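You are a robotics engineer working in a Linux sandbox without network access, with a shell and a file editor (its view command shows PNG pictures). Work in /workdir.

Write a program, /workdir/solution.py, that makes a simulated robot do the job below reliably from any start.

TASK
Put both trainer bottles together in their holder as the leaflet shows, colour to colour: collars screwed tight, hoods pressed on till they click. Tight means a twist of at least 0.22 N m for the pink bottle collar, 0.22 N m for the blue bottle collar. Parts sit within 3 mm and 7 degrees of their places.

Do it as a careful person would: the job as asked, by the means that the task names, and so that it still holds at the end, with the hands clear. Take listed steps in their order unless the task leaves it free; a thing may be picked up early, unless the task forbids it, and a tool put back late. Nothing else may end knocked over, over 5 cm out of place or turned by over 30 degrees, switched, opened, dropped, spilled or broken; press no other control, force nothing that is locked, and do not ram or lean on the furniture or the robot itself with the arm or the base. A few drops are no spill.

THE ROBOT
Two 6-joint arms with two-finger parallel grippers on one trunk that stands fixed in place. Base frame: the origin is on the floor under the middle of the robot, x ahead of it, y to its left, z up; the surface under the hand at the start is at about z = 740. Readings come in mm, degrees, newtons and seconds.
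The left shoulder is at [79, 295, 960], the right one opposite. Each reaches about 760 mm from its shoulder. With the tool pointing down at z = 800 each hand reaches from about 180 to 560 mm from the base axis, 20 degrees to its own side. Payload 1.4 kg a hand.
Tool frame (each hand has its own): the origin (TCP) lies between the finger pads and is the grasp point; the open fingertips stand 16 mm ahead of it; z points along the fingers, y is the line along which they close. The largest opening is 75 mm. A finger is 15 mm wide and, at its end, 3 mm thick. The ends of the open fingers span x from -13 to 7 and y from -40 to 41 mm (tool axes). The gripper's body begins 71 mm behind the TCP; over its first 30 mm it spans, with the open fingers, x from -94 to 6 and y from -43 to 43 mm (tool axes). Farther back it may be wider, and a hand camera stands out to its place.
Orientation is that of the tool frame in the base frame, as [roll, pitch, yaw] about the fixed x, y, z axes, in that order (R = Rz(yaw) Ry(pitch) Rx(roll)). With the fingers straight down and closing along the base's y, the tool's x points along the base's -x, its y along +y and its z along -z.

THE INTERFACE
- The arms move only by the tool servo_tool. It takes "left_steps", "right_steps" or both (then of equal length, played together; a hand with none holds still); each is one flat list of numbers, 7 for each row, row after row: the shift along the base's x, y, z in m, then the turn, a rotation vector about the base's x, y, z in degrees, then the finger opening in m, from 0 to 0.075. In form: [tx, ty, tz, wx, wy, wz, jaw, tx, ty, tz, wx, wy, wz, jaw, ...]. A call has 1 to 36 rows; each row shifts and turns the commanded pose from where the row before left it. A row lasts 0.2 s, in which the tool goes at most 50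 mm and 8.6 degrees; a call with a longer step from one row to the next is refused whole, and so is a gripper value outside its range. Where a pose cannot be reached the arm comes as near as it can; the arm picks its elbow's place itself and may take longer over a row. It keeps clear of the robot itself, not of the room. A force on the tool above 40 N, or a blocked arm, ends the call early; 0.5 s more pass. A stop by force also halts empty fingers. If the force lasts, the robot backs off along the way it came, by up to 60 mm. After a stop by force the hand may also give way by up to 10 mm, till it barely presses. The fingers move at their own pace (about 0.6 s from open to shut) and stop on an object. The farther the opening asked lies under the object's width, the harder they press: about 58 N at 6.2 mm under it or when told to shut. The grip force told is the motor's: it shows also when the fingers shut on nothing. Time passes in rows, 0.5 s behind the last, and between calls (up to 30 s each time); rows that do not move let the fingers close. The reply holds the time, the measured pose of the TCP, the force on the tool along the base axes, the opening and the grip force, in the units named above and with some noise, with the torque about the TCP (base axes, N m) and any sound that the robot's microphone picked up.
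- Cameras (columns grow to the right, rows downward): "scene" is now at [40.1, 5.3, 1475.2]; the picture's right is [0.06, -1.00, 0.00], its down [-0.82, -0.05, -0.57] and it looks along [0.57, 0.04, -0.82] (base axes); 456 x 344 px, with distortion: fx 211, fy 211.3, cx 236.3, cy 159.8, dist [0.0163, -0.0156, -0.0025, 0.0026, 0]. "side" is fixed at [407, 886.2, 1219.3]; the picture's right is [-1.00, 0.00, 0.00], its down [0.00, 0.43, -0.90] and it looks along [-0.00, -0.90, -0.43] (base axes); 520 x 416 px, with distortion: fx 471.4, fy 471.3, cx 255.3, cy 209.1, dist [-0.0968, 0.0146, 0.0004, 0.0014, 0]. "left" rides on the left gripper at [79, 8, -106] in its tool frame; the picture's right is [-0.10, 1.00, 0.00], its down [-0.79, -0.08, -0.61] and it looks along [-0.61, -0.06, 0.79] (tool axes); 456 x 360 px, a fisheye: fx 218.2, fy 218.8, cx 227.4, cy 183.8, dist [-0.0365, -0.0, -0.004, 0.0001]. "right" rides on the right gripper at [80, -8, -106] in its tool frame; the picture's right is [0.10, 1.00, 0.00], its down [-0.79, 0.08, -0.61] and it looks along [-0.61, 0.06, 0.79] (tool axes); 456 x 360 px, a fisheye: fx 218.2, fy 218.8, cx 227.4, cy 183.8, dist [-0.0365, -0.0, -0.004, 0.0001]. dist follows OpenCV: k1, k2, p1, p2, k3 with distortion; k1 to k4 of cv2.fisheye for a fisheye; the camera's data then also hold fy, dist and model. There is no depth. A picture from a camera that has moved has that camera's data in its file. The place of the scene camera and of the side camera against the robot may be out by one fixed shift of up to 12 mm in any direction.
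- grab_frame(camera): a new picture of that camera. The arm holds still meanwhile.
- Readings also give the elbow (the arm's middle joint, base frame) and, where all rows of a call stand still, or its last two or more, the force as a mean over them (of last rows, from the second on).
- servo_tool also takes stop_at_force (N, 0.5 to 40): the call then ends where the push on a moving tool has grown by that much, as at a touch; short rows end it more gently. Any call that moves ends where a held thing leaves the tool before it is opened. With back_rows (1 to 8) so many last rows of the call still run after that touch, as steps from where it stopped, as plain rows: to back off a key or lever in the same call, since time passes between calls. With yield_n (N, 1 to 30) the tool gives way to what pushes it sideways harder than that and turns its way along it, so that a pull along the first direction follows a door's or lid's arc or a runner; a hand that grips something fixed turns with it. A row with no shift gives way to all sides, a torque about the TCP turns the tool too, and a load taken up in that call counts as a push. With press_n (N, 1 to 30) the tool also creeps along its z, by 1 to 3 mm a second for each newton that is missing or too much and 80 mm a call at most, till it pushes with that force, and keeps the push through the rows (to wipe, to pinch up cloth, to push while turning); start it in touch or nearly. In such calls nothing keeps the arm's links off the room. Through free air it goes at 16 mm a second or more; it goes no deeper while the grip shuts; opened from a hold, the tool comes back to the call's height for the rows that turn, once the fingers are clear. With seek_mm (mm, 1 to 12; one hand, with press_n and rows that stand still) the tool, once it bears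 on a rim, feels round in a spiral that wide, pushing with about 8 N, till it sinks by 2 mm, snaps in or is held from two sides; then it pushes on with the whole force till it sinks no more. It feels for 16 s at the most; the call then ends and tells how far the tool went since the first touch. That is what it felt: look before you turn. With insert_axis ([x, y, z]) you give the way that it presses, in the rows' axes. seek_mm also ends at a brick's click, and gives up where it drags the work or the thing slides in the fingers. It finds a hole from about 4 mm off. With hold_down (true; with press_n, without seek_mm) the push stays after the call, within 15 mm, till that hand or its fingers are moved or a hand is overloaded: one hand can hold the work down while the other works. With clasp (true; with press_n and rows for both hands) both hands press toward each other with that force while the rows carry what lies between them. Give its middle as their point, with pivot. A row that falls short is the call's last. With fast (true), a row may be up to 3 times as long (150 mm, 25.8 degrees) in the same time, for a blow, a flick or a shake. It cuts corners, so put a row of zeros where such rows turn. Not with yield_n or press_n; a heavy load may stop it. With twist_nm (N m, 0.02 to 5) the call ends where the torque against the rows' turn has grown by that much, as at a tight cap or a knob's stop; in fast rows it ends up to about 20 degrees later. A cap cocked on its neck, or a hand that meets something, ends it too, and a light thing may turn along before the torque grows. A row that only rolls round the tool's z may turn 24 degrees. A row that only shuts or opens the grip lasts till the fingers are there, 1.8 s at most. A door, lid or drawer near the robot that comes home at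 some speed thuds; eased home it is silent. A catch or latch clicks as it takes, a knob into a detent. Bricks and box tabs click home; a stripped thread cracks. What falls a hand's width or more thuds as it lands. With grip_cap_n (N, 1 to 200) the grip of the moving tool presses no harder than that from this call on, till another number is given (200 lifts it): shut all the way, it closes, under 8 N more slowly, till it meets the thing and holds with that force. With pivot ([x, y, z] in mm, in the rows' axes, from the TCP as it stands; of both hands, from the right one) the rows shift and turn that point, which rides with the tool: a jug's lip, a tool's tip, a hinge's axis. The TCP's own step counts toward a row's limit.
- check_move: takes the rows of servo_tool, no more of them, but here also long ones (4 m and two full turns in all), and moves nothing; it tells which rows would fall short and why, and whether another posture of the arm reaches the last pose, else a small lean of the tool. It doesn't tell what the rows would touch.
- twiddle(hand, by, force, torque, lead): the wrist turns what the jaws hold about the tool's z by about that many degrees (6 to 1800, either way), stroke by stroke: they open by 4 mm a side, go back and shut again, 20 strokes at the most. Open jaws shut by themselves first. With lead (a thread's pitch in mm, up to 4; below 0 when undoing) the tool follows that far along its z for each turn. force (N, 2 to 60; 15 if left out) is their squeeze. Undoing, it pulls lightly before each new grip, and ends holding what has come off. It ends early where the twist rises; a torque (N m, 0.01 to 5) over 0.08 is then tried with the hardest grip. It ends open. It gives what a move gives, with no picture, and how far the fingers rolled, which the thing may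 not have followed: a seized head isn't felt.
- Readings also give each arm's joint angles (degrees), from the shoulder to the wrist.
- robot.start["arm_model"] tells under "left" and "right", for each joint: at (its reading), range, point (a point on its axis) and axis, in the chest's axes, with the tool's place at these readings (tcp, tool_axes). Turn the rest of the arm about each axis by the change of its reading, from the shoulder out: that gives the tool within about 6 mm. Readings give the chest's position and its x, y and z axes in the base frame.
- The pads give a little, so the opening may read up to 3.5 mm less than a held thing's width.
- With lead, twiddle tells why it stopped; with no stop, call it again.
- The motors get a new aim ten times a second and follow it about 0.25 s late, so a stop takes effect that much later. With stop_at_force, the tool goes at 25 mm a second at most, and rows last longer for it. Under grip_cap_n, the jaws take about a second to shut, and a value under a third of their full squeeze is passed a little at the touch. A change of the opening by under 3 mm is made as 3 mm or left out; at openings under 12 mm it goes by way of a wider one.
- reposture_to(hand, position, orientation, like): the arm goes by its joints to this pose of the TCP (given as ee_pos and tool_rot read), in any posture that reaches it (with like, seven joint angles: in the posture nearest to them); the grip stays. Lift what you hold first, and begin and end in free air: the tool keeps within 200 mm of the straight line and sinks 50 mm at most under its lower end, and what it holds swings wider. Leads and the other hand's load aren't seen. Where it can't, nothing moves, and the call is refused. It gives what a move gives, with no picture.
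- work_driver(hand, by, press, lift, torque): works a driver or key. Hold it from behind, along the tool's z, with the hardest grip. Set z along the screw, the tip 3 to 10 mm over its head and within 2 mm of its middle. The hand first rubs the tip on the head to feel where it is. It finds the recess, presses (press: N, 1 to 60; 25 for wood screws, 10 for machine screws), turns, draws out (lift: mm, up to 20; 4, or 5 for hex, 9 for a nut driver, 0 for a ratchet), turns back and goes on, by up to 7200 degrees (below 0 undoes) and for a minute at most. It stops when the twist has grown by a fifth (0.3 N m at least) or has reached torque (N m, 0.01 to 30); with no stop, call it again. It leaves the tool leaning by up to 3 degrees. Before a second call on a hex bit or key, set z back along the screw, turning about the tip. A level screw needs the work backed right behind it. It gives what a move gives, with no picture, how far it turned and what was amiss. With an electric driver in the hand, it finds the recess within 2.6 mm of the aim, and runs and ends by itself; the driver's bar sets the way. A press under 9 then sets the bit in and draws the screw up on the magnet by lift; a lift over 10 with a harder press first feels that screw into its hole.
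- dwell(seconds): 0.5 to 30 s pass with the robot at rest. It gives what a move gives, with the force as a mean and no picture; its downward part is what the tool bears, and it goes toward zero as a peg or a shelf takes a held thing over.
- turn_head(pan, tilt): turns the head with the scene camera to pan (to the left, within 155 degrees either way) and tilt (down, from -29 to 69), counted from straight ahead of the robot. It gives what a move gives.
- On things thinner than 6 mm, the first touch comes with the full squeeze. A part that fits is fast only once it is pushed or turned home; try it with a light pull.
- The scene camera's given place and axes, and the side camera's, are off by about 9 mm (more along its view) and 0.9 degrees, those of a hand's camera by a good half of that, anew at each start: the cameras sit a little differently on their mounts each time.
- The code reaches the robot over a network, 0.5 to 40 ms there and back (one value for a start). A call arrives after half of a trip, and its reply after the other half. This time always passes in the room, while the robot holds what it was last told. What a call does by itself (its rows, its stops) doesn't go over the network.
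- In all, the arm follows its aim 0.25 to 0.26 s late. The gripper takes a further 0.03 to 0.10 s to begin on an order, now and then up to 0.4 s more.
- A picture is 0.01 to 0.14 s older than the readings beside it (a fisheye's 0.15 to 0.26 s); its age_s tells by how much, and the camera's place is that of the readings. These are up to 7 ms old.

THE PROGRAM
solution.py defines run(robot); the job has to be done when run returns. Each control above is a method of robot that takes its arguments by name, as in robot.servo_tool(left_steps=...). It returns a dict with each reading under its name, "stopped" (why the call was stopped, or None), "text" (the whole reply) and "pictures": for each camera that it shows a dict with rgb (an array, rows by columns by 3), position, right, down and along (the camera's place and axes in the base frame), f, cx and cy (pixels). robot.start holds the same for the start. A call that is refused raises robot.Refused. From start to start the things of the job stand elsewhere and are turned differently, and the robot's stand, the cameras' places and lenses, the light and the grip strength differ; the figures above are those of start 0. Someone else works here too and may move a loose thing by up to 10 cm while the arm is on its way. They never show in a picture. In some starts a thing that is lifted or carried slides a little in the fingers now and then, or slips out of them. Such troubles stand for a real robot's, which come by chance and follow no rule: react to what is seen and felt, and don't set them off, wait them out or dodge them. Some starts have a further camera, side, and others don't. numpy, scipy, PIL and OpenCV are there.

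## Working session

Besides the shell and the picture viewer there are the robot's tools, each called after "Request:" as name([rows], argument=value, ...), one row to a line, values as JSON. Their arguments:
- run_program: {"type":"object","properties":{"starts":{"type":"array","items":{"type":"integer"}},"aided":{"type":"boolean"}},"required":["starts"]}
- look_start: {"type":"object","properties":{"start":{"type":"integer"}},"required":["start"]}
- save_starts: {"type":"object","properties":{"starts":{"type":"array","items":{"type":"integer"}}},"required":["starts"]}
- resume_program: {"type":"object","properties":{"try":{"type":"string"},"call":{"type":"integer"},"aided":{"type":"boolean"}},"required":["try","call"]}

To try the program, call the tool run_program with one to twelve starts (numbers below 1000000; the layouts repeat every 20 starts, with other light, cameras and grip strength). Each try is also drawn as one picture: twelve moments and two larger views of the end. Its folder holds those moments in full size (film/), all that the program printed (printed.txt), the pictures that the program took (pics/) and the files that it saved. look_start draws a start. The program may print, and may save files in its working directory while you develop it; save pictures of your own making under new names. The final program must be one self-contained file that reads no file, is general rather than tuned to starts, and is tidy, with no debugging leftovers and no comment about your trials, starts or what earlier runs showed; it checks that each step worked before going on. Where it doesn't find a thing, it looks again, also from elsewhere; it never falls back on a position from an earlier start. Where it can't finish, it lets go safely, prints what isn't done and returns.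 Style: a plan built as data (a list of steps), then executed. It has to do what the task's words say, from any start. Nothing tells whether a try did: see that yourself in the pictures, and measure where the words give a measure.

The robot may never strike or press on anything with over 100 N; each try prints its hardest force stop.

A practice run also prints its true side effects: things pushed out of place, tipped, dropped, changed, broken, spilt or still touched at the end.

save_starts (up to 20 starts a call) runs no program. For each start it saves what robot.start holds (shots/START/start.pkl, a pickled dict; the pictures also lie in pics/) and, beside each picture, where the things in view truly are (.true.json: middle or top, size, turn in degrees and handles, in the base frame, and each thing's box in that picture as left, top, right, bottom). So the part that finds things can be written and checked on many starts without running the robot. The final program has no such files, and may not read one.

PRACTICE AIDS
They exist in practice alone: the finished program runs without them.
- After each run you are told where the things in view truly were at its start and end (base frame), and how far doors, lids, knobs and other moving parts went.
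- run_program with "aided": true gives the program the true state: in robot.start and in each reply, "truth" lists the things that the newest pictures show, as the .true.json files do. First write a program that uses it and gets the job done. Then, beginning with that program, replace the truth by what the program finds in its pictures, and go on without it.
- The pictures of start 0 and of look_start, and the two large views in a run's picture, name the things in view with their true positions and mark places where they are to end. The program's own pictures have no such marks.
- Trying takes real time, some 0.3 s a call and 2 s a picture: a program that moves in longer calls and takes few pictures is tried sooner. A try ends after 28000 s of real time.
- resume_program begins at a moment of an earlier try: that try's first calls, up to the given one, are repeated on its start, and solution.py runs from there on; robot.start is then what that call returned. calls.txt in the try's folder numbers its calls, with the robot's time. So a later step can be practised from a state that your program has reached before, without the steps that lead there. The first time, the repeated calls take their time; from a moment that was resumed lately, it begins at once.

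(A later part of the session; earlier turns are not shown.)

```bash
cd /workdir && cat src/e_planner.py
```

```text
# ---------------------------------------------------------------- keeping clear

PLATFORM_EDGE, PLATFORM_TOP, MAST = 172., 865., (-30., 50.)
CLEAR, LINK_MARGIN, NEAREST_WRIST, OWN_ARM = 14., 10., 70., 53.
JOINT_SWEEP, EASY_ELBOW = np.array([1, 1, 1, .6, .5, .3]), np.radians(34.)
TILTS = (0, 10, 20, 30, 38, 46, 54, 62, 70)
SIDE_GRIPS = ((-50, 18), (-56, 14), (-62, 8), (-68, 2))
SIDE_APPROACH, SHORT_STROKE = 50., 20
PINCH = np.array([1.5, 0., 10.5])
REST_POSTURE = np.array([25., 0., 100., 60., 0., 0.])


@dataclass(frozen=True)
class Handling:
    """How a kind of part is taken and put on; heights in mm."""
    grasp: float      # of the pinch over the part's foot
    width: float      # of the part between the fingers
    force: float      # of the grip, N
    lift: float       # till it is free of what it stood on
    seat: float       # of its foot over the bottle's, when it is home
    clear: float      # over the seat, where it is free to move sideways
    mouth: float      # over the seat, where it has to be in line
    drop: float       # over the seat, where it is let go
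    rest: float       # over the seat, the most at which it counts as on
    rim: float        # over the seat, of what it has to meet


HANDLING = dict(
    bottle=Handling(grasp=74, width=53, force=20, lift=55, seat=0, clear=20, mouth=20, drop=2, rest=8, rim=20),
    ring=Handling(grasp=3, width=52, force=15, lift=65, seat=90, clear=22, mouth=22, drop=5, rest=12, rim=22),
    straw=Handling(grasp=97, width=14.5, force=12, lift=65, seat=26.6, clear=86, mouth=6, drop=0, rest=3, rim=86),
    teat=Handling(grasp=33, width=11, force=7, lift=45, seat=114.2, clear=10, mouth=6, drop=1, rest=4, rim=8),
    collar=Handling(grasp=13, width=51.5, force=20, lift=45, seat=96.2, clear=58, mouth=21, drop=4, rest=11, rim=20),
    hood=Handling(grasp=14, width=51.5, force=15, lift=45, seat=115.2, clear=39, mouth=7, drop=0, rest=4.5, rim=8),
)


class Stuck(Exception):
    """A step did not work out."""


def gripper_balls(jaw):
    """Balls (x, y, z, radius) that cover a gripper and its camera, in the tool frame."""
    balls = [(x, y, -78, 19) for x in (-76, -44, -12) for y in (-26, 0, 26)]
    balls += [(-44, 0, -105, 33), (-44, 0, -138, 35), (82, 0, -112, 18), (50, 0, -110, 8), (15, 0, -110, 8)]
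    for z, side in itertools.product((14, 7, -2, -12, -24, -36, -49, -62), (1, -1)):
        half, back = np.interp(z, *FINGER_THICKNESS) / 2, np.interp(z, *FINGER_BACK) - 12 * (z < -55)
        for x in np.linspace(FINGER_FRONT - half, back + min(half, 5), int((FINGER_FRONT - back) / 14) + 2):
            balls.append((x, side * (jaw / 2 + half), z, half))
    return np.array(balls)


def part_balls(part):
    """Small balls round a part, in its own frame."""
    shape, angle = part.shape, np.linspace(0, 2 * np.pi, 10, endpoint=False)
    balls = [np.c_[r * np.cos(angle), r * np.sin(angle), z + 0 * angle, 2 + 0 * angle]
             for r, z in shape.corners[cv2.convexHull(shape.corners.astype(np.float32), returnPoints=False)[:, 0]]]
    if shape.handle is not None:
        balls += [[(flip * r, 0, z, 6)] for r, z in shape.handle for flip in (1, -1)]
    return np.concatenate(balls)


def placed(pose, balls):
    return np.c_[pose.apply(balls[:, :3]), balls[:, 3]]


def load_balls(world, arm):
    return [placed(part.place, part_balls(part)) for part in world.known() if part.arm is arm]


def link_balls(arm, q):
    _, points, axes = forward(arm.hand, q + arm.bend(q))
    kink = points[2] + rz(q[0]) @ ry(q[1] + q[2]) @ [FOREARM[0], 0, 40]
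    line = np.linspace(0, 1, 5)[:, None]
    centres = np.r_[points[1] + line * (points[2] - points[1]), kink + line * (points[3] - kink),
                    [points[4], points[4] - 60 * axes[4]]]
    return np.c_[centres + arm.x[Arm.FOOT], np.r_[[48] * 5, [42] * 5, 40, 42]]


def arm_balls(arm, q, body):
    """Balls round a whole arm, as the other arm has to respect them."""
    return np.r_[placed(arm.tool(q), body), link_balls(arm, q) + [0, 0, 0, LINK_MARGIN]]


def gap(a, b):
    return (cdist(a[:, :3], b[:, :3]) - a[:, 3:] - b[:, 3]).min()


def gap_to_line(balls, a, b):
    along = np.clip((balls[:, :3] - a) @ (b - a) / norm(b - a) ** 2, 0, 1)
    return (norm(balls[:, :3] - a - along[:, None] * (b - a)) - balls[:, 3]).min()


def columns(part):
    """Upright cylinders (x, y, radius, top) that cover a part."""
    pose, shape = part.pose, part.shape
    if pose.lean > 15:
        balls = placed(pose, part_balls(part))
        return [(x, y, 12, z + r) for x, y, z, r in balls]
    found = [(*pose.p[:2], shape.radius, pose.p[2] + dict(straw=88, teat=20).get(part.kind, shape.top)),
             (*pose.p[:2], 8, pose.p[2] + shape.top)]
    if shape.handle is not None:
        found += [(*pose.apply(np.array([flip * r, 0, 0]))[:2], 6, pose.p[2] + z)
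                  for r, z in ((32, 7), (41, 6), (50, -4)) for flip in (1, -1)]
    return found


class Space:
    """Measures the room round an arm; without are parts that it may touch, others are the other arm's postures."""

    def __init__(self, world, hand, jaw, without=(), others=None, loaded=True):
        self.arm, other = world.arms[hand], world.arms[OTHER[hand]]
        self.body = gripper_balls(jaw)
        self.load = load_balls(world, self.arm) if loaded else []
        standing_parts = [p for p in world.known() if not p.arm and p not in without]
        self.columns = np.array([c for p in standing_parts for c in columns(p)] + [(0, 0, 0, 0)]
                                + [stand for part, stand in world.stands.items() if part not in without])
        self.trays, self.back = list(world.trays.values()), world.back
        other_body = np.concatenate([gripper_balls(other.jaw)] + load_balls(world, other))
        postures = [other.q] if others is None else others
        self.other = np.concatenate([arm_balls(other, q, other_body) for q in postures] + [np.zeros((1, 4))])

    def to_things(self, balls):
        aside = norm(balls[:, None, :2] - self.columns[:, :2]) - self.columns[:, 2]
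        above = balls[:, 2:3] - self.columns[:, 3]
        gaps = np.hypot(np.maximum(aside, 0), np.maximum(above, 0)) + np.minimum(np.maximum(aside, above), 0)
        return (gaps.min(1) - balls[:, 3]).min()

    def to_rims(self, balls):
        on_trays = np.array([tray.local(balls[:, :3]) for tray in self.trays]).reshape(-1, len(balls), 3)
        aside, above = abs((abs(on_trays[..., :2]) - TRAY_HALF).max(2)) - 2, on_trays[..., 2] - TRAY_RIM
        return (np.hypot(np.maximum(aside, 0), np.maximum(above, 0)) - balls[:, 3]).min(initial=np.inf)

    def to_own_arm(self, q):
        tool, points, _ = forward(self.arm.hand, q)
        return gap_to_line(placed(tool, self.body), points[1], points[2]) - OWN_ARM

    def clearance(self, q):
        """The least distance of the hand and its load from anything, less a margin for what is known roughly."""
        tool = self.arm.tool(q)
        hand, links = placed(tool, self.body), link_balls(self.arm, q)
        x, y, z, r = np.r_[hand, links[-2:]].T
        gaps = [min((z - r - TABLE - TRAY - np.clip(r, 0, TRAY_RIM)).min(), self.to_rims(hand)) + CLEAR / 2,
                (np.maximum(x - PLATFORM_EDGE, z - PLATFORM_TOP) - r).min() - 8,
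                (np.maximum(.82 * (self.back - x) + .57 * (z - TABLE), z - 1020) - r).min() + CLEAR,
                (np.hypot(x - MAST[0], y) - r).min() - MAST[1],
                (links[-2, :3] - shoulder(self.arm.hand)) @ rz(q[0])[:, 0] - NEAREST_WRIST,
                self.to_own_arm(q)]
        hand = np.concatenate([hand] + [placed(tool, balls) for balls in self.load])
        return min(*gaps, self.to_things(hand), gap(np.r_[hand, links + [0, 0, 0, LINK_MARGIN]], self.other) - 10)

    def comfort(self, poses):
        """Over 0 where the arm can take all the poses, up to 1 where it has plenty of room in each."""
        postures = [self.arm.joints_for(pose) for pose in poses]
        room = min(joint_room(q) for q in postures)
        if room < 2:
            return -1.
        elbow = min(q[2] for q in postures) - JOINT_LOW[2]
        return min((room - 2) / 14, (elbow / EASY_ELBOW) ** 2, (min(map(self.clearance, postures)) - 3) / CLEAR, 1)

    def route(self, goal):
        """Postures on a free way to the goal: grows a tree of free stretches from each end till the two meet."""
        start, rng = self.arm.q, np.random.default_rng(0)
        ends = [(q, self.clearance(q) - 2) for q in (start, goal)]

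        def length(way):
            return sum(np.degrees(norm((b - a) * JOINT_SWEEP)) for a, b in zip(way, way[1:]))

        def clear(q):
            return self.clearance(q) >= min(CLEAR, *(room + .5 * length([q, end]) for end, room in ends))

        def free(a, b):
            steps = np.linspace(0, 1, int(length([a, b]) / 2) + 3)[1:-1]
            return all(clear(a + t * (b - a)) for t in rng.permutation(steps))

        def detours(q):
            tool, outward = self.arm.tool(q), rz(q[0])[:, 0]
            for up, back in ((35, 0), (70, 0), (70, 60), (120, 40)):
                yield self.arm.joints_for(tool.moved(up * UP - back * outward))
            yield np.r_[q[0], rest_posture(self.arm.hand)[1:]]
            while True:
                yield q + np.radians(rng.normal([0, -8, 0, -5, 0, 0], [14, 14, 18, 20, 18, 25]) * rng.uniform(.3, 1.6))

        def tidy(way):
            for i, j in itertools.combinations(range(len(way)), 2):
                if j > i + 1 and free(way[i], way[j]):
                    return tidy(way[:i + 1] + way[j:])
            return way

        if free(start, goal):
            return [start, goal]
        trees = [[start]], [[goal]]
        for vias in itertools.islice(zip(detours(start), detours(goal)), 250):
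            for via in vias:
                if joint_room(via) > 2 and clear(via):
                    joined = [next((branch for branch in sorted(tree, key=lambda b: length(b + [via]))[:4]
                                    if free(branch[-1], via)), None) for tree in trees]
                    if all(joined):
                        return tidy(joined[0] + [via] + joined[1][::-1])
                    for tree, branch in zip(trees, joined):
                        tree += [branch + [via]] if branch else []
        raise Stuck(f"no free way for the {self.arm.hand} arm")


def rest_posture(hand):
    return np.radians(REST_POSTURE * [SIDE[hand], 1, 1, 1, 1, 1])


def bearing(hand, point):
    """Degrees from straight ahead to the point, as seen from the arm's shoulder."""
    return np.degrees(azimuth(point - shoulder(hand)))


def heading(tool):
    """Degrees from straight ahead to the side of a tool that is away from its camera."""
    return np.degrees(np.arctan2(-tool.R[0, 1], tool.R[1, 1]))


def upright(point, degrees=0.):
    return Pose(rz(np.radians(degrees)), point)


def levelled(pose):
    return Pose(rz(pose.yaw), pose.p) if pose.lean < 15 else pose


def opening(part):
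    return HANDLING[part.kind].width + 17


def grip_on(kind, yaw, tilt):
    """The tool's pose in the frame of a part that it grips."""
    R = pointing(yaw, tilt)
    return Pose(R, UP * HANDLING[kind].grasp - R @ PINCH)


def ease(space, tool, rises):
    """How well a pose of the tool, and those above it, suit the arm."""
    turn = abs(wrap(heading(tool) - bearing(space.arm.hand, tool.p), 360))
    comfort = space.comfort([tool.moved(UP * rise) for rise in rises]) if turn < 125 else -1
    return np.sqrt(comfort) - (turn / 200) ** 2 if comfort > .07 else -np.inf


@dataclass
class Way:
    """How a hand works at a seat: its pose in the part's frame, the part's turn, and how much farther that can go."""
    merit: float
    hand: str
    grip: Pose
    spin: float
    stroke: int

    def tool(self, foot, turned=0.):
        return upright(foot, self.spin - turned) @ self.grip


def plan_put(world, hand, part, grip):
    """The best way to have a part at its seat with a given grip; a collar needs room for a stroke."""
    how, seat = HANDLING[part.kind], world.seat(part)
    below = [p for p in world.stack(part.colour) if p.kind != "ring" or part.kind == "collar"]
    space = Space(world, hand, opening(part), without=[part, *below], others=[], loaded=False)
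    spins = bearing(hand, seat.p) - heading(grip) + np.arange(120, -121, -10.)
    if part.kind == "ring":
        spins = np.degrees(seat.yaw) + np.array([0, 180])
    merits = [ease(space, upright(seat.p, spin) @ grip, (0, 25, how.clear + 20)) for spin in spins]
    ways = []
    for k, (merit, spin) in enumerate(zip(merits, spins)):
        stroke = 10 * len(list(itertools.takewhile(np.isfinite, merits[k + 1:k + 16]))) * (part.kind == "collar")
        if part.kind == "collar":
            merit = merit / 2 + stroke / 110 if stroke >= 30 else -np.inf
        ways.append(Way(merit, hand, grip, spin, stroke))
    return max(ways, key=lambda way: way.merit)


def plan_strokes(world, collar):
    """The best way for either hand to turn a collar in long strokes; of equal ones, the more upright."""
    ways = [(plan_put(world, hand, collar, grip_on("collar", 0, tilt)), tilt) for tilt in TILTS for hand in SIDE]
    way, _ = max(ways, key=lambda option: option[0].merit - option[1] / 220)
    if way.merit == -np.inf:
        raise Stuck(f"no way to get at the {collar}")
    return way


def lift_of(world, part):
    """How far a part has to rise to be free."""
    how = HANDLING[part.kind]
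    return 10 + (max(how.lift, how.clear + 10) if norm((part.pose.p - world.seat(part).p)[:2]) < 20 else how.lift)


def plan_take(world, part, tried):
    """The hand, tilt and grip that suit the part's place and its seat best, rather not a hand and tilt tried before."""
    start, options = levelled(part.pose), []
    below = [p for p in world.known() if p.fitted and norm((p.pose.p - start.p)[:2]) < 20]
    rises = (0, 25, lift_of(world, part))
    for hand in sorted(SIDE, key=lambda hand: -SIDE[hand] * start.p[1]):
        space = Space(world, hand, opening(part), without=[part, *below], others=[])
        for tilt in TILTS:
            liking = -(abs(tilt - (0 if part.kind == "collar" else 15)) / 60) ** 1.5 - .3 * tried.count((hand, tilt))
            if part.kind == "ring":
                choices = [([side + skewed], (skewed / 100) ** 2) for side in (0, 180) for skewed in range(-50, 51, 10)]
            else:
                choices = [(range(-180, 180, 10), 0)]
            for yaws, cost in choices:
                merit, yaw = max((ease(space, start @ grip_on(part.kind, yaw, tilt), rises), yaw) for yaw in yaws)
                if merit > -np.inf:
                    grip = grip_on(part.kind, yaw, tilt)
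                    options.append((merit + liking - cost + plan_put(world, hand, part, grip).merit, (hand, tilt, grip)))
        merit, best = max(options, key=lambda option: option[0], default=(-np.inf, None))
        if merit > 1.2 + .8 * (part.kind == "collar"):
            break
    if merit == -np.inf:
        raise Stuck(f"no way to carry the {part}")
    return best


def plan_tightening(world, collar):
    """The ways for one hand to hold the bottle, with a handle between its fingers, and the other to turn the collar."""
    feet, options = (world.parts[collar.colour, "bottle"].pose.p, world.seat(collar).p), []
    body = gripper_balls(62)

    def reachable(space, foot, grip, way_in):
        found = {}
        for spin in range(175, -180, -5):
            tool = upright(foot, spin) @ grip
            comfort = space.comfort([tool, tool.moved(way_in(tool))])
            if comfort > 0:
                found[spin] = comfort, arm_balls(space.arm, space.arm.joints_for(tool), body)
        return found

    for hands in OTHER.items():
        holding, turning = (Space(world, hand, opening(collar), world.stack(collar.colour), []) for hand in hands)
        grips = [grip_on("collar", 0, tilt) for tilt in (0, 15, 30, 40, 48, 55, 62)]
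        strokes = [(grip, reachable(turning, feet[1], grip, lambda tool: 40 * UP)) for grip in grips]
        for tilt, lower in SIDE_GRIPS:
            hold = grip_on("bottle", 0, tilt).moved(-lower * UP)
            holds = reachable(holding, feet[0], hold, lambda tool: -SIDE_APPROACH * tool.R[:, 2])
            for (spin, (comfort, held)), (grip, turned) in itertools.product(holds.items(), strokes):
                merits = {k: min(comfort, other, (gap(held, balls) - 6) / 20) for k, (other, balls) in turned.items()}
                for first in merits:
                    merit = min(merits.get(first - k, 0) for k in range(0, SHORT_STROKE + 1, 5))
                    if merit > 0:
                        options.append((Way(merit, hands[0], hold, spin, 0), Way(merit, hands[1], grip, first, SHORT_STROKE)))
    if not options:
        raise Stuck(f"no room for both hands at the {collar}")
    return max(options, key=lambda ways: ways[0].merit)


def plan_view(world, hand, point, across, others, without):
    """A posture from which the hand's camera sees a point from near and low, at right angles to a heading if given."""
    arm, space, options = world.arms[hand], Space(world, hand, OPEN, without=(), others=others), []
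    sight, back_to_tool = Space(world, hand, OPEN, without=without, others=[]), arm.mount().p
    for heading, dip, distance, aside in itertools.product(range(-180, 180, 12), (20, 30, 42, 55), (220, 250, 280, 320, 370), (0, -25, 25)):
        square = 1 if across is None else abs(np.sin(np.radians(heading - across)))
        options.append((square * np.cos(np.radians(dip)) * (210 / distance) ** .7 - abs(aside) / 400, heading, dip, distance, aside))
    for _, heading, dip, distance, aside in sorted(options, reverse=True):
        ray, R = rz(np.radians(heading)) @ ry(np.radians(dip))[:, 0], pointing(heading + aside, 56 - dip)
        q = arm.joints_for(Pose(R, point - distance * ray - R @ back_to_tool))
        if joint_room(q) > 5 and space.clearance(q) > CLEAR:
            line = np.c_[point - np.linspace(45, distance, 12)[:, None] * ray, np.full(12, 12.)]
            if sight.to_things(line) > 0:
                return q
    return None
```

```bash
cd /workdir && cat src/d_world.py; cat t_mock.py
```

```text
# ---------------------------------------------------------------- what is where

KINDS = ("well", "bottle", "ring", "straw", "teat", "collar", "hood")
COLOURS = ("pink", "blue")
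TRAY, PLATE, NECK = 4., 8., 112.
POSTS = dict(ring=(25., 60.), straw=(7., 46.))
POSTS_ON_TRAY, TRAY_HALF, TRAY_RIM = np.array([[45., 55., 0.], [88., -25., 0.]]), np.array([118., 108.]), 12.
REST_HEIGHT = dict(well=0., bottle=TRAY / 2, ring=TRAY + 59.5, straw=TRAY, teat=TRAY, collar=TRAY, hood=TRAY)
WORKSPACE = np.array([[180., -580.], [760., 580.]])
SIGHT = 480.
SURE, SEEN = .6, .45


def spread(tilt, yaw, across, height):
    """Standard deviations of a part's place, from degrees and mm."""
    return np.r_[np.radians([tilt, tilt, yaw]), across, across, height]


class World:
    """A Kalman filter over the arms' errors and the parts' places, fed with the outlines in the pictures."""

    def __init__(self, start):
        self.arms = {hand: Arm(hand, start) for hand in SIDE}
        self.parts = {(colour, kind): Part(kind, colour) for colour in COLOURS for kind in KINDS}
        self.slot, size = {}, 0
        for thing in [*self.arms.values(), *self.parts.values()]:
            width = Arm.SIZE if isinstance(thing, Arm) else 6
            self.slot[thing], size = slice(size, size + width), size + width
        self.cov = np.diag(np.r_[Arm.SPREAD, Arm.SPREAD, np.ones(6 * len(self.parts))] ** 2)
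        self.last_seen = {arm: arm.q for arm in self.arms.values()}
        self.stands, self.trays, self.back = {}, {}, WORKSPACE[1, 0]

    def known(self):
        return [part for part in self.parts.values() if part.place is not None]

    def stack(self, colour):
        """The parts that have been fitted in a well, from the bottom up."""
        return [self.parts[colour, kind] for kind in KINDS if self.parts[colour, kind].fitted]

    def note_fixtures(self):
        """Rings and straws stand on posts, which tell where their trays are; the leaflet leans behind them all."""
        for colour in COLOURS:
            loose = [p for p in self.known() if p.colour == colour and not p.arm and not p.fitted and p.pose.lean < 15]
            posted = [p for p in loose if p.kind in POSTS and abs(p.pose.p[2] - TABLE - REST_HEIGHT[p.kind]) < 8]
            self.stands.update({p: (*p.pose.p[:2], POSTS[p.kind][0], TABLE + TRAY + POSTS[p.kind][1]) for p in posted})
            small = [p.pose.p for p in loose if p.kind in ("teat", "collar", "hood")]
            if len(posted) == 2 and small:
                ring, straw = (np.r_[p.pose.p[:2], TABLE + TRAY] for p in posted)
                trays = []
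                for a, b in (POSTS_ON_TRAY, POSTS_ON_TRAY * [-1, 1, 1]):
                    R = rz(azimuth(straw - ring) - azimuth(b - a))
                    trays.append(Pose(R, ring - R @ a))
                self.trays[colour] = min(trays, key=lambda tray: norm(tray.p - np.mean(small, 0)))
        if self.stands:
            self.back = max(stand[0] for stand in self.stands.values()) + 70

    def sort_by_colour(self, kind):
        """Of two parts that look alike, each goes with the bottle whose other parts are nearer."""
        pair = [self.parts[colour, kind] for colour in COLOURS]
        others = [[p.pose.p for p in self.known() if p.paint == colour and p.kind != "well"] for colour in COLOURS]
        if all(part.place is not None for part in pair) and all(others):
            if (pair[0].pose.p - pair[1].pose.p) @ (np.mean(others[0], 0) - np.mean(others[1], 0)) < 0:
                for colour, part in zip(COLOURS, pair[::-1]):
                    part.colour, self.parts[colour, kind] = colour, part

    def seat(self, part):
        """The pose of a part when it is home."""
        R = rz(azimuth(self.parts["blue", "well"].pose.p - self.parts["pink", "well"].pose.p))
        if part.kind == "bottle":
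            return Pose(R, self.parts[part.colour, "well"].pose.p + UP * PLATE)
        mouth = self.parts[part.colour, "bottle"].pose.apply(UP * NECK)
        return Pose(R, mouth + UP * (HANDLING[part.kind].seat - NECK))

    def calibrate(self, shots):
        size = 2 * Arm.SIZE
        self.cov[:size, :size] = 2 * calibrate(list(self.arms.values()), shots)

    def put(self, part, place, deviations, arm=None):
        """Gives a part a new place, forgetting what was known of the old one."""
        own = self.slot[part]
        part.place, part.arm = place, arm
        self.cov[own, :] = self.cov[:, own] = 0
        self.cov[own, own] = np.diag(deviations ** 2)

    def loosen(self, parts, deviations):
        """Allows for the parts having moved together by about so much."""
        for a, b in itertools.product(parts, repeat=2):
            self.cov[self.slot[a], self.slot[b]] += np.diag(deviations ** 2)

    def unsettle(self, slide=.8):
        """Allows for the holder having slid on the table by about so many mm, and the bottles in their wells."""
        halves = [[self.parts[colour, "well"]] + [p for p in self.stack(colour) if not p.arm] for colour in COLOURS]
        self.loosen(halves[0] + halves[1], spread(0, 0, slide, 0))
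        for half in halves:
            self.loosen(half, spread(0, 0, slide / 2, 0))
            self.loosen(half[1:], spread(0, 0, .6, .1))

    def forget_rest(self, arm, q):
        """The rest of an arm's error fades as its posture changes."""
        keep = .97 * np.exp(-np.degrees(norm(q - self.last_seen[arm])) / 25)
        own = slice(self.slot[arm].start + Arm.REST.start, self.slot[arm].stop)
        self.last_seen[arm] = q
        arm.x[Arm.REST] *= keep
        self.cov[own, :] *= keep
        self.cov[:, own] *= keep
        self.cov[own, own] += (1 - keep ** 2) * np.diag(Arm.SPREAD[Arm.REST] ** 2)

    def view(self, shot):
        grippers = [(Gripper(shot.jaw), shot.arm.tool(shot.q), None)]
        if shot.q is shot.arm.q:
            other = self.arms[OTHER[shot.arm.hand]]
            grippers.append((Gripper(other.jaw), other.tool(), None))
        return View(shot, shot.arm.camera(shot.q), grippers)

    def blockers(self, view, part, pose):
        disc = [(DISC, Pose(np.eye(3), np.r_[pose.p[:2], TABLE + REST_HEIGHT["ring"]]), None)]
        return (view.blockers + [(p.shape, p.pose, p.paint) for p in self.known() if p is not part]
                + disc * (part.kind == "ring" and not part.arm and not part.fitted))

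    def relative(self, part, pose, shot, camera_twists):
        """How the part turns and shifts against the camera with each number of the state."""
        J, A = np.zeros((6, len(self.cov))), about(pose.p)
        J[:, self.slot[shot.arm]] -= A @ camera_twists
        J[:, self.slot[part]] = np.eye(6)
        if part.arm:
            J[:, self.slot[part.arm]] += A @ part.arm.twists()[0]
            J[:, self.slot[part]] = np.kron(np.eye(2), part.arm.tool().R)
        return J

    def advance(self, step):
        for arm in self.arms.values():
            arm.x += step[self.slot[arm]]
        for part in self.known():
            part.place = part.place.nudged(step[self.slot[part]])

    def observe(self, shot, parts=None):
        """Corrects arms and parts by a picture; tells for each part in view what share of its outline is there."""
        for arm in self.arms.values():
            self.forget_rest(arm, shot.q if arm is shot.arm else arm.q)
        view, twists, outlines, reaches, support = self.view(shot), shot.arm.twists(shot.q)[1], {}, {}, {}
        for part in self.known() if parts is None else parts:
            pose = part.pose
            distance = norm(pose.p - view.camera.p)
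            if distance < SIGHT:
                J = self.relative(part, pose, shot, twists)[3:]
                doubt = np.sqrt(np.trace(J @ self.cov @ J.T)) * view.lens.f[0] / distance
                reaches[part] = np.clip(2 * doubt, 3, 12), np.clip(1.8 * view.lens.f[0] / distance, 2, 4)
        prior, moved = np.linalg.inv(self.cov), np.zeros(len(self.cov))
        H = prior
        for turn, share in enumerate((1, .7, .45, .3, .2, 0, 0)):
            view.camera, H, g = shot.arm.camera(shot.q), prior.copy(), -prior @ moved
            for part, (first_reach, last_reach) in reaches.items():
                pose = part.pose
                if turn == 0 or turn == 3 and first_reach > 4:
                    outlines[part] = view.visible(part, pose, self.blockers(view, part, pose))
                if enough(outlines[part]):
                    reach = round(max(last_reach, first_reach * share))
                    support[part], local, pull = view.measure(part, pose, outlines[part], reach)
                    J = self.relative(part, pose, shot, twists)
                    H += J.T @ local @ J
                    g += J.T @ pull
            step = np.linalg.solve(H, g)
            self.advance(step)
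            moved += step
        self.cov = np.linalg.inv(H)
        self.cov = (self.cov + self.cov.T) / 2
        return support

    def fit(self, views, part, pose, deviations):
        """Fits a guess to the nearest views that show it; returns the share of its outline that is there, and the pose."""
        outlines = {}
        for view in sorted(views, key=lambda v: norm(v.camera.p - pose.p)):
            if len(outlines) < 5 and norm(view.camera.p - pose.p) < SIGHT:
                outline = view.visible(part, pose, self.blockers(view, part, pose))
                if enough(outline):
                    outlines[view] = outline
        prior, moved, shares = np.diag(deviations ** -2.), np.zeros(6), [0.]
        for reach in (9, 7, 5, 3, 2, 2) if outlines else ():
            shares, Hs, gs = zip(*(view.measure(part, pose, outline, reach) for view, outline in outlines.items()))
            step = np.linalg.solve(prior + sum(Hs), sum(gs) - prior @ moved)
            pose, moved = pose.nudged(step), moved + step
        counts = [(outline[2] != WHITE).sum() for outline in outlines.values()] or [0]
        return np.dot(shares, counts) / (sum(counts) + 12), pose

    def refit(self, shots, part, guesses, deviations, least):
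        """Gives a part the pose that fits best of those near the guesses, if so much of its outline is there."""
        views = [self.view(shot) for shot in shots]
        share, pose = max((self.fit(views, part, guess, deviations) for guess in guesses), key=lambda fit: fit[0])
        if share > least:
            self.put(part, part.arm.tool().inverse() @ pose if part.arm else pose, deviations / 3, part.arm)
        return share > least

    def guesses(self, view, middle, radius, parts, poses_of):
        """The parts' best places for a patch of their paint, the likeliest first."""
        found = []
        for part in {p.kind: p for p in parts[::-1]}.values():
            matches = [(0., None)]
            for pose in poses_of(part):
                mark = pose.apply(part.shape.mark)
                spot = view.on_level(middle, mark[2])
                distance = norm(spot - view.camera.p)
                inside = (spot[:2] > WORKSPACE[0]).all() and (spot[:2] < WORKSPACE[1]).all()
                if inside and distance < SIGHT and 10 < radius * distance / view.lens.f[0] < 110:
                    matches.append(view.match(part, pose.moved(spot - mark), radius))
            score, pose = max(matches, key=lambda m: m[0])
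            if score > .3:
                found.append((score, part, view.match(part, pose, 4)[1]))
        return sorted(found, key=lambda f: -f[0])[:3]

    def find(self, shots, parts, poses_of, doubt):
        """Looks for parts in the shots and gives those that it finds their places; doubt is the cameras' error in mm."""
        views, options = [self.view(shot) for shot in shots], []
        for part in parts:
            part.place = part.arm = None

        def accept(least):
            for share, like, pose, rest in sorted(options, key=lambda option: -option[0]):
                wanted = [p for p in parts if p.place is None and (p.kind, p.paint) == (like.kind, like.paint)]
                middle = pose.apply(like.shape.mark)
                if wanted and share > least and all(norm(p.pose.apply(p.shape.mark) - middle) > 25 for p in self.known()):
                    self.put(wanted[0], Pose(pose.R, np.r_[pose.p[:2], rest]), spread(1, 8, 8, 2 if like.kind == "bottle" else .7))

        for view, paint in itertools.product(views, HUE):
            for middle, radius in view.patches(paint, self.known()):
                missing = [p for p in parts if p.place is None and p.paint == paint]
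                for _, part, pose in self.guesses(view, middle, radius, missing, poses_of):
                    share, fitted = self.fit(views, part, pose, spread(1.5, 15, 15, doubt))
                    options.append((share - (fitted.p - pose.p)[2] ** 2 / (8 * doubt) ** 2, part, fitted, pose.p[2]))
                accept(.72)
        accept(SEEN)

    def missing(self, shots, parts, least):
        """Those of the parts that the shots should show and don't, neither at their places nor just beside them."""
        seen = [self.observe(shot) for shot in shots]
        return [p for p in parts if p.place is None
                or max((s[p] for s in seen if p in s), default=1) < least
                and not self.refit(shots, p, [p.pose], spread(8, 10, 4, 3), SURE)]

    def recheck(self, shots):
        """Finds the parts that are no longer where they were; what stands in the holder goes with it."""
        loose = [p for p in self.parts.values() if not p.arm and not p.fitted]
        for part in loose:
            self.loosen([part], spread(1, 4, 4, .5))
        self.find(shots, self.missing(shots, loose, SURE), standing, 4)
        if any(self.parts[colour, "well"].place is None for colour in COLOURS):
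            return
        for colour in COLOURS:
            for part in self.stack(colour):
                seat = self.seat(part).p
                self.put(part, Pose(part.pose.R, np.r_[seat[:2], part.pose.p[2]]), spread(1, 10, 2, 1))
        tops = [p for colour in COLOURS for p in self.stack(colour)[-1:] if p.kind not in ("ring", "collar")]
        gone = self.missing(shots, tops, SEEN)
        for part in gone:
            part.fitted = False
        self.find(shots, gone, standing, 4)
        self.note_fixtures()


def standing(part):
    """The poses of a part as it is laid out."""
    yaws = np.arange(0, 180, 22.5) if part.kind == "ring" else [0]
    return [Pose(rz(np.radians(yaw)), UP * (TABLE + REST_HEIGHT[part.kind])) for yaw in yaws]


"""Kinematic mock with perfect sight: python3 t_mock.py layout [dx dy] [-v]"""
import sys,os,pickle,time,traceback; sys.path.insert(0,'/workdir'); sys.path.insert(0,'/workdir/dev')
import numpy as np, sol as S, tl
from sol import *
from tools import truth_poses
from scipy.spatial.transform import Rotation
V='-v' in sys.argv; R='-r' in sys.argv; os.makedirs('/tmp/mockpics',exist_ok=True)
COL=dict(pink=(225,120,140),blue=(50,110,185),green=(70,170,100),yellow=(225,185,90),white=(232,232,230),dark=(30,30,30))
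class Mock:
    class Refused(Exception): pass
    def __init__(s,n,shift):
        s.start=pickle.load(open(f'/workdir/shots/{n}/start.pkl','rb')); s.pose={h:read_pose(s.start,h) for h in SIDE}; s.jaw={h:75 for h in SIDE}; s.t=0; s.calls=0; s.pics=0
        tp=truth_poses(tl.truth(n)); s.T={k:sorted(v,key=lambda t:-t.p[1]*(1 if k[0]=='pink' else -1))[0] for k,v in tp.items()}
        for c in COLOURS: s.T[c,'well']=s.T[c,'well'].moved(np.r_[shift,0])
        s.arm={h:Arm(h,s.start) for h in SIDE}; s.held={h:None for h in SIDE}; s.left=dict(pink=430.,blue=700.); s.wind=dict.fromkeys(COLOURS,0.); s.on=set(); s.heard=None; s.snapped=set(); s.push=dict.fromkeys(SIDE,0); s.worst=(99,)
        s.cmd=dict(s.pose); s.pen=(0,); s.side=0; s.peak=dict.fromkeys(COLOURS,0.); s.discs=[Pose(np.eye(3),s.T[c,'ring'].p) for c in COLOURS]
    def tool(s,h): return s.arm[h].tool(inverse(h,s.pose[h]))
    def seat(s,k): return s.T[k[0],'well'].p+UP*(PLATE+HANDLING[k[1]].seat)
    def reply(s):
        r=dict(stopped=None,time_s=s.t,text='',heard=s.heard); s.heard=None
        for h,p in s.pose.items():
            q=np.degrees(inverse(h,p)); g=SIDE[h]; k=s.held[h] and s.held[h][0]
            r.update({h+'_ee_pos':list(p.p),h+'_tool_rot':list(Rotation.from_matrix(p.R).as_euler('xyz',degrees=True)),h+'_joint angles':[-g*q[0],q[1],0,q[2],q[3],90-g*q[4],-g*q[5]],
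              h+'_gripper_width':HANDLING[k[1]].width-1 if k else s.jaw[h],h+'_grip_force':15*bool(k),h+'_contact_force':[0,0,s.push[h]],h+'_wrist_torque':[0,0,s.wind[k[0]]*(1 if k[1]=='collar' else -1) if k else 0]})
        return r
    def row(s,h,r):
        before=s.tool(h); s.pose[h]=s.cmd[h]=s.cmd[h].nudged(np.r_[np.radians(r[3:6]),r[:3]*1000]); s.jaw[h]=r[6]*1000
        q=inverse(h,s.pose[h]); assert joint_room(q)>-4.5,('unreachable row',h,q)
        tool=s.tool(h); s.push[h]=0
        if s.held[h] and s.held[h][0][1] in ('hood','collar') and norm((s.T[s.held[h][0]].p-s.seat(s.held[h][0]))[:2])<3 and s.T[s.held[h][0]].p[2]<s.seat(s.held[h][0])[2]+7:
            k,place=s.held[h]; c=k[0]; t,pts,ax=forward(h,q); Jt=np.cross(ax,t.apply(PINCH)-pts)/1000
            at=lambda F:(s.arm[h].tool(q+COMPLIANCE*(Jt@F))@place).p
            A=np.array([at(e)-at(0*e) for e in np.eye(3)]).T
            for _ in range(2):
                floor=s.seat(k)+UP*(s.left[c]/120 if k[1]=='collar' else 3*(c not in s.snapped))
                F=np.linalg.solve(A+.15*np.diag([1,1,0]),floor-at(np.zeros(3)))
                if F[2]<0: F=np.r_[np.linalg.solve(A[:2,:2]+.15*np.eye(2),(floor-at(np.zeros(3)))[:2]),0]
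                if k[1]=='hood' and F[2]>17 and c not in s.snapped: s.snapped.add(c); s.heard='snap'
            s.side=max(s.side,round(norm(F[:2]),1)); s.push[h]=F[2]; s.pose[h]=forward(h,q+COMPLIANCE*(Jt@F))[0]; tool=s.tool(h)
        B=np.array([(x,side*(max(s.jaw[h],HANDLING[s.held[h][0][1]].width if s.held[h] else 0)/2+y),z) for side in (1,-1) for z in np.arange(15,-60,-3.) for x in np.linspace(FINGER_FRONT,np.interp(z,*FINGER_BACK),5) for y in (0.8,np.interp(z,*FINGER_THICKNESS))])
        for k,P in s.T.items():
            if not(s.held[h] and s.held[h][0]==k) and s.jaw[h]>=s.was[h] and s.jaw[h]>12 or s.held[h] and s.held[h][0]!=k:
                if norm(P.p-tool.p)<250:
                    X=P.local(tool.apply(B)); n=int((SHAPES[k[1]].solid(X)>0).sum())
                    if n: s.pen=max(s.pen,(n,k,s.calls))
        if s.held[h]:
            k,place=s.held[h]; c=k[0]
            if s.jaw[h]>HANDLING[k[1]].width:
                s.held[h]=None; s.wind[c]=0
                if norm((s.T[k].p-s.seat(k))[:2])<3:
                    s.on.add(k); s.T[k]=Pose(rz(s.T[k].yaw),s.seat(k)+UP*(s.left[c]/120*(k[1]=='collar')+3*(k[1]=='hood' and c not in s.snapped)))
            elif k[1]=='collar' and norm((s.T[k].p-s.seat(k))[:2])<3 and s.T[k].p[2]<s.seat(k)[2]+7:
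                d=-np.degrees(before.gap(tool)[2]); used=min(max(d,0),s.left[c]); s.left[c]-=used; d-=used
                if s.held[OTHER[h]]: s.wind[c]+=d/30; s.peak[c]=max(s.peak[c],s.wind[c])
                else:
                    assert d>-.5 or s.peak[c]>.22,('unscrews',d)
                    for kk in ('bottle','ring'): s.T[c,kk]=Pose(rz(-np.radians(d))@s.T[c,kk].R,s.T[c,kk].p)
                s.T[k]=Pose(rz(s.T[k].yaw),s.seat(k)+UP*s.left[c]/120)
            elif k not in s.on or k[1]!='bottle': s.T[k]=tool@place
        else:
            for k,P in s.T.items():
                if k[1]!='well' and s.jaw[h]<HANDLING[k[1]].width and s.was[h]>HANDLING[k[1]].width:
                    d=P.local(tool.apply(PINCH))
                    if norm(d[:2])<3 and abs(d[2]-HANDLING[k[1]].grasp+9*(k[1]=='bottle'))<(11 if k[1]=='bottle' else 3): s.held[h]=k,tool.inverse()@P
        s.was=dict(s.jaw)
    was=dict(left=75,right=75)
    def servo_tool(s,**kw):
        rows={h:np.reshape(kw[h+'_steps'],(-1,7)) for h in SIDE if h+'_steps' in kw}; n=len(next(iter(rows.values()))); assert 0<n<=36
        for i in range(n):
            for h,R in rows.items():
                assert np.linalg.norm(R[i,:3])<=.05 and np.linalg.norm(R[i,3:6])<=8.6,R[i]
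                s.row(h,R[i])
            B=[np.r_[placed(s.tool(h),gripper_balls(max(s.jaw[h],53*bool(s.held[h])))),link_balls(s.arm[h],inverse(h,s.pose[h]))] for h in SIDE]
            s.worst=min(s.worst,(round(gap(*B),1),s.calls))
        s.t+=n*.2+.5; s.calls+=1
        return s.reply()
    cache={}
    def grab_frame(s,camera):
        s.pics+=1; s.t+=.3; s.calls+=1
        if not R: return dict(pictures={camera:s.start['pictures'][camera]})
        arm=s.arm[camera]; cam=s.tool(camera)@arm.mount(); lens=arm.lens; rep=s.reply(); width=lambda h:rep[h+'_gripper_width']
        if camera not in s.cache: v,u=np.indices(lens.size); s.cache[camera]=lens.rays(np.c_[u.ravel(),v.ravel()].astype(float))
        local=s.cache[camera]; rays=local@cam.R.T; key=camera,round(width(camera))
        if key not in s.cache:
            m=arm.gripper_mask(key[1],3).ravel(); d=np.full(len(rays),np.inf); d[m]=first_hit(Gripper(key[1]),Pose(np.eye(3),np.zeros(3)),arm.mount().p,local[m]@arm.mount().R.T)[0]; s.cache[key]=d
        depth=s.cache[key].copy(); im=np.where(np.isfinite(depth)[:,None],np.float32([30,30,30]),np.float32([170,172,165]))
        things=[(Gripper(width(OTHER[camera])),s.tool(OTHER[camera]),'dark')]+[(DISC,P,'white') for P in s.discs]
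        for k,P in s.T.items():
            part=Part(k[1],k[0],P)
            for h in SIDE:
                if s.held[h] and s.held[h][0]==k: s.arm[h].jaw=width(h); part.arm=s.arm[h]; part.place=s.held[h][1]
            things.append((part.shape,P,part.paint))
        for shape,P,paint in things:
            d,what=first_hit(shape,P,cam.p,rays); k=np.nonzero(d<depth)[0]; depth[k]=d[k]; im[k]=COL[paint]
            if shape is SHAPES['bottle']: z=P.local(cam.p+rays[k]*d[k,None])[:,2]; im[k[(z<66.4)|(z>78.6)]]=COL['white']
        im=cv2.GaussianBlur(im.reshape(*lens.size,3),(0,0),.7)+np.random.default_rng(s.pics).normal(0,1.5,(*lens.size,3))
        im=np.clip(im,0,255).astype(np.uint8); cv2.imwrite(f'/tmp/mockpics/{s.calls:04d}.png',im[::-1,::-1,::-1]) if V else 0
        return dict(pictures={camera:dict(rgb=im)})
def main(n,shift,hook=None):
    os.chdir('/workdir'); m=Mock(n,shift)
    def sync(w):
        for k,p in w.parts.items():
            T=m.T[k]
            if p.place is not None and k[1]!='ring' and T.lean<15: T=Pose(T.R@rz(p.pose.yaw-T.yaw),T.p)
            p.place=p.arm.tool().inverse()@T if p.arm else T
    def observe(w,shot,parts=None): sync(w); return {p:1. for p in w.known()}
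    def survey(s):
        s.tour(np.zeros(3)); sync(s.world); s.world.note_fixtures()
    def calib(w,shots): w.cov[:54,:54]=np.diag(np.r_[Arm.SPREAD,Arm.SPREAD]**2)*np.diag(np.tile(np.r_[np.full(21,.01),np.ones(6)],2))
    if R: S.World.calibrate=calib
    else: S.Rig.survey=survey; S.World.observe=observe; S.World.refit=lambda w,*a:(sync(w),True)[1]; S.World.find=lambda w,*a:sync(w)
    if hook: hook(m)
    for name in ('fit','screw_down','tighten','align','check'):
        def wrapd(f,name=name):
            def g(s,part):
                t,c=m.t,time.process_time()
                try: f(s,part)
                except Stuck:
                    if V: traceback.print_exc()
                    raise
                finally:
                    if V: print(f'  {name} {part}: {m.t-t:.0f} s, cpu {time.process_time()-c:.1f}',m.worst,flush=True)
            return g
        setattr(S.Worker,name,wrapd(getattr(S.Worker,name)))
    t0=time.time(); print('== layout',n,shift,[m.T[c,'well'].p[:2].round() for c in COLOURS],flush=True)
    S.run(m); print('   t',round(m.t),'calls',m.calls,'pics',m.pics,'cpu',round(time.time()-t0),'on',len(m.on),'snap',len(m.snapped),{c:round(v,2) for c,v in m.peak.items()},'ring err',[round(np.degrees(wrap(m.T[c,'ring'].yaw-m.T[c,'well'].yaw,np.pi)),1) for c in COLOURS],'gap',m.worst,'pen',m.pen,'side',m.side,flush=True)
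if __name__=='__main__':
    a=[float(v) for v in sys.argv[1:] if v not in('-v','-r')]; main(int(a[0]),a[1:3] or [0,0])
```

```bash
cd /workdir && cat t_wr.py; python3 t_wr.py 015 2>&1 | cut -c1-260 | head -80; cat t_wf.py
```

```text
import sys,re,glob
for d in sorted(glob.glob(f'runs/{sys.argv[1]}*')):
    try: L=open(d+'/out.txt').read().split('\n')
    except: continue
    def yw(l):
        b=re.search(r' bo \[(.*?)\] y(-?\d+)',l); c=re.search(r' co \[(.*?)\] y(-?\d+)',l); t=re.search(r' te \[(.*?)\] y(-?\d+)',l); r=re.search(r' ri \[(.*?)\] y(-?\d+)',l)
        return f"rel{(int(c.group(2))-int(b.group(2)))%360} bo{b.group(2)} z{c.group(1).split()[-1][1:3]}" if b and c else '?'
    for i,l in enumerate(L):
        if l.startswith('===== tighten'): print(d[-2:],l[:40])
        if l.startswith('  wring'):
            v=eval(l[l.index('['):l.rindex(']')+1]); print('   ',l.split()[1][0],yw(L[i-1]) if L[i-1].startswith('     T') else '','->',yw(L[i+1]),' '.join(f'{a*100:.0f}/{b*100:.0f}' for a,b in v),l.split()[-1])
73 ===== tighten blue collar call 282 t=358
73 ===== tighten blue collar call 320 t=421
74 ===== tighten pink collar call 260 t=307
    l rel4 bo-83 z57 -> rel5 bo-85 z57 6/6 1/1 22/17 51/42 71/65 True
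    l rel5 bo-84 z58 -> rel5 bo-85 z57 9/6 9/9 23/13 48/42 73/61 True
74 ===== tighten pink collar call 372 t=440
    l rel5 bo100 z57 -> rel5 bo100 z57 -4/-1 2/1 11/3 12/2 14/4 9/1 14/5 11/4 15/4 13/8 11/3 11/7 12/9 False
    l rel5 bo100 z57 -> rel5 bo100 z57 -2/-0 9/6 18/13 24/17 21/19 22/17 13/6 16/8 14/8 14/8 11/7 11/5 17/8 False
    l rel5 bo100 z58 -> rel5 bo100 z58 -3/3 4/-1 15/2 13/8 11/4 13/4 15/6 12/6 17/8 11/8 12/7 11/8 14/13 False
    l rel5 bo100 z58 -> rel5 bo100 z58 3/3 4/-1 10/8 15/9 13/9 14/6 12/2 12/5 11/10 14/10 13/11 18/7 12/7 False
    l rel5 bo100 z58 -> rel5 bo100 z58 -3/-5 4/-1 6/2 10/7 15/7 10/7 15/4 13/9 9/7 17/8 8/7 8/7 9/7 False
    l rel5 bo100 z58 -> rel5 bo100 z58 -4/-2 -2/-1 20/12 29/22 29/28 24/20 14/9 8/6 14/8 14/6 14/9 11/9 12/7 False
    l rel5 bo100 z58 -> rel5 bo100 z58 -0/1 9/-1 8/3 11/5 12/5 5/4 16/8 11/8 15/6 13/10 11/4 14/8 9/8 False
    l rel5 bo100 z58 -> rel6 bo100 z58 2/4 4/-1 9/12 11/8 12/9 13/10 13/6 14/11 13/9 11/6 7/4 11/5 12/6 False
    l rel5 bo100 z58 -> rel6 bo100 z59 0/1 1/5 10/6 8/9 11/3 8/6 9/2 9/6 8/5 11/11 10/6 7/5 12/9 False
    l rel5 bo100 z58 -> rel6 bo100 z60 4/4 8/9 27/16 29/23 21/19 18/8 16/6 10/5 12/3 10/4 9/7 10/8 13/8 False
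    l rel6 bo100 z59 -> rel6 bo100 z60 2/2 7/3 11/4 11/4 9/1 10/5 13/5 11/9 13/6 9/11 12/4 12/8 13/-2 False
    l rel6 bo100 z59 -> rel6 bo100 z60 1/2 9/4 9/9 8/7 6/4 10/5 12/9 11/6 8/5 12/3 15/8 15/4 12/3 False
75 ===== tighten blue collar call 327 t=388
    r rel237 bo18 z58 -> rel237 bo17 z57 -5/-10 -5/2 26/20 28/25 52/46 True
    r rel237 bo17 z57 -> rel233 bo14 z58 3/3 0/4 29/23 30/29 37/36 42/38 31/34 34/33 42/39 48/47 True
75 ===== tighten blue collar call 438 t=520
75 ===== tighten blue collar call 493 t=593
75 ===== tighten blue collar call 522 t=630
76 ===== tighten pink collar call 275 t=315
    r rel186 bo99 z58 -> rel187 bo97 z58 6/0 -11/-13 15/9 41/35 70/68 True
    r rel187 bo98 z58 -> rel187 bo97 z58 9/8 6/3 22/18 48/44 True
76 ===== tighten pink collar call 387 t=443
76 ===== tighten pink collar call 428 t=499
    r rel187 bo-85 z58 -> rel186 bo-85 z57 4/0 6/-0 15/0 10/5 12/5 9/8 11/10 6/8 11/8 12/10 13/4 16/1 11/8 False
    r rel186 bo-85 z57 -> rel187 bo-86 z57 1/5 5/-0 9/9 11/11 13/8 7/10 12/11 12/5 12/10 14/7 12/9 12/8 15/7 False
    r rel187 bo-86 z57 -> rel187 bo-86 z57 3/1 5/-5 7/6 13/4 14/10 12/8 11/9 10/7 10/6 11/10 10/3 9/8 12/13 False
    r rel187 bo-86 z57 -> rel187 bo-86 z57 5/4 1/3 13/6 17/14 17/15 16/11 13/10 13/6 13/3 14/9 11/13 7/10 13/7 False
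    r rel187 bo-86 z57 -> rel187 bo-86 z58 1/3 6/4 10/7 12/7 12/8 13/8 12/11 14/12 9/6 14/4 11/7 10/7 14/10 False
    r rel187 bo-86 z58 -> rel187 bo-86 z58 5/3 9/1 10/7 14/5 14/9 12/9 12/11 14/5 14/7 10/8 12/7 17/8 12/7 False
    r rel187 bo-86 z58 -> rel187 bo-86 z58 3/2 4/1 12/8 12/11 12/7 13/11 12/5 14/9 14/14 9/11 15/4 8/8 10/9 False
    r rel187 bo-86 z58 -> rel187 bo-86 z58 1/3 3/-3 20/4 20/16 20/18 19/14 13/9 9/12 15/7 12/12 13/5 10/14 13/8 False
    r rel187 bo-86 z58 -> rel187 bo-86 z58 -1/1 7/-3 14/7 14/7 10/6 7/5 12/8 12/9 18/11 10/7 16/6 14/6 12/10 False
    r rel187 bo-86 z57 -> rel187 bo-86 z58 8/5 1/-5 11/6 13/8 15/6 15/10 10/12 15/10 13/8 11/8 12/8 14/7 8/6 False
78 ===== tighten pink collar call 327 t=381
78 ===== tighten pink collar call 367 t=435
78 ===== tighten pink collar call 422 t=515
79 ===== tighten blue collar call 273 t=329
80 ===== tighten pink collar call 282 t=326
80 ===== tighten pink collar call 336 t=398
    r rel130 bo-148 z58 -> rel130 bo-149 z58 3/6 23/23 39/25 46/46 True
    r rel131 bo-149 z57 -> rel129 bo-149 z58 1/-2 18/35 45/34 54/53 True
80 ===== tighten pink collar call 449 t=526
    r rel130 bo31 z58 -> rel129 bo31 z57 -1/5 4/5 9/11 10/6 11/5 12/6 11/7 13/8 9/11 14/9 13/2 9/7 11/2 False
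    r rel129 bo31 z57 -> rel129 bo31 z57 1/4 8/9 11/10 11/10 10/3 13/8 9/10 12/6 10/7 14/6 7/8 10/4 11/8 False
    r rel129 bo31 z57 -> rel123 bo31 z57 -5/-2 6/10 11/5 10/8 9/9 8/3 9/4 13/8 8/12 11/8 10/9 13/11 16/17 False
    r rel123 bo31 z56 -> rel120 bo31 z56 -0/1 3/3 7/8 12/6 11/9 9/7 10/5 8/7 9/9 8/3 13/8 8/0 10/7 False
    r rel121 bo30 z57 -> rel119 bo31 z56 -6/-2 6/4 11/5 12/8 11/6 6/4 11/5 11/4 9/5 9/3 10/5 10/4 11/5 False
    r rel120 bo30 z57 -> rel119 bo30 z56 1/5 7/8 3/1 6/11 11/4 12/9 12/4 10/7 13/8 8/5 11/8 12/4 10/6 False
    r rel118 bo30 z56 -> rel115 bo30 z56 -2/1 9/11 9/4 15/14 9/5 11/2 9/6 10/2 7/7 12/8 15/5 12/6 11/11 False
    r rel114 bo30 z56 -> rel102 bo30 z56 3/-4 5/3 11/6 12/8 13/8 12/10 15/9 14/10 12/9 11/5 13/7 16/8 12/9 False
81 ===== tighten blue collar call 449 t=489
81 ===== tighten blue collar call 473 t=515
81 ===== tighten blue collar call 517 t=573
import sys; sys.path.insert(0,'/workdir'); a=sys.argv[1:]; sys.argv=['x']
from lk import *
C=load(f'runs/{a[0]}/calls.pkl')
for n,name,kw,e in C:
    if int(a[1])<=n<=int(a[2]):
        if name=='grab_frame':
            T=e.get('truth') or []
            col=a[3]
            s=''
            for key in (col+' trainer',col+' bottle collar'):
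                t=[t for t in T if key in t['name'] and 'leaf' not in t['name']]
                if t: s+=f" {t[0]['centre']} y{t[0]['yaw']} t{t[0]['tilt']}"
            print(n,'pic',s); continue
        print(n,'/'.join(k[0] for k in kw if 'steps' in k),*[f"| {h[0]} z{e[h+'_ee_pos'][2]:.1f} rot{e[h+'_tool_rot']} F{e[h+'_contact_force']} T{e[h+'_wrist_torque']} w{e[h+'_gripper_width']}" for h in SIDE])
```

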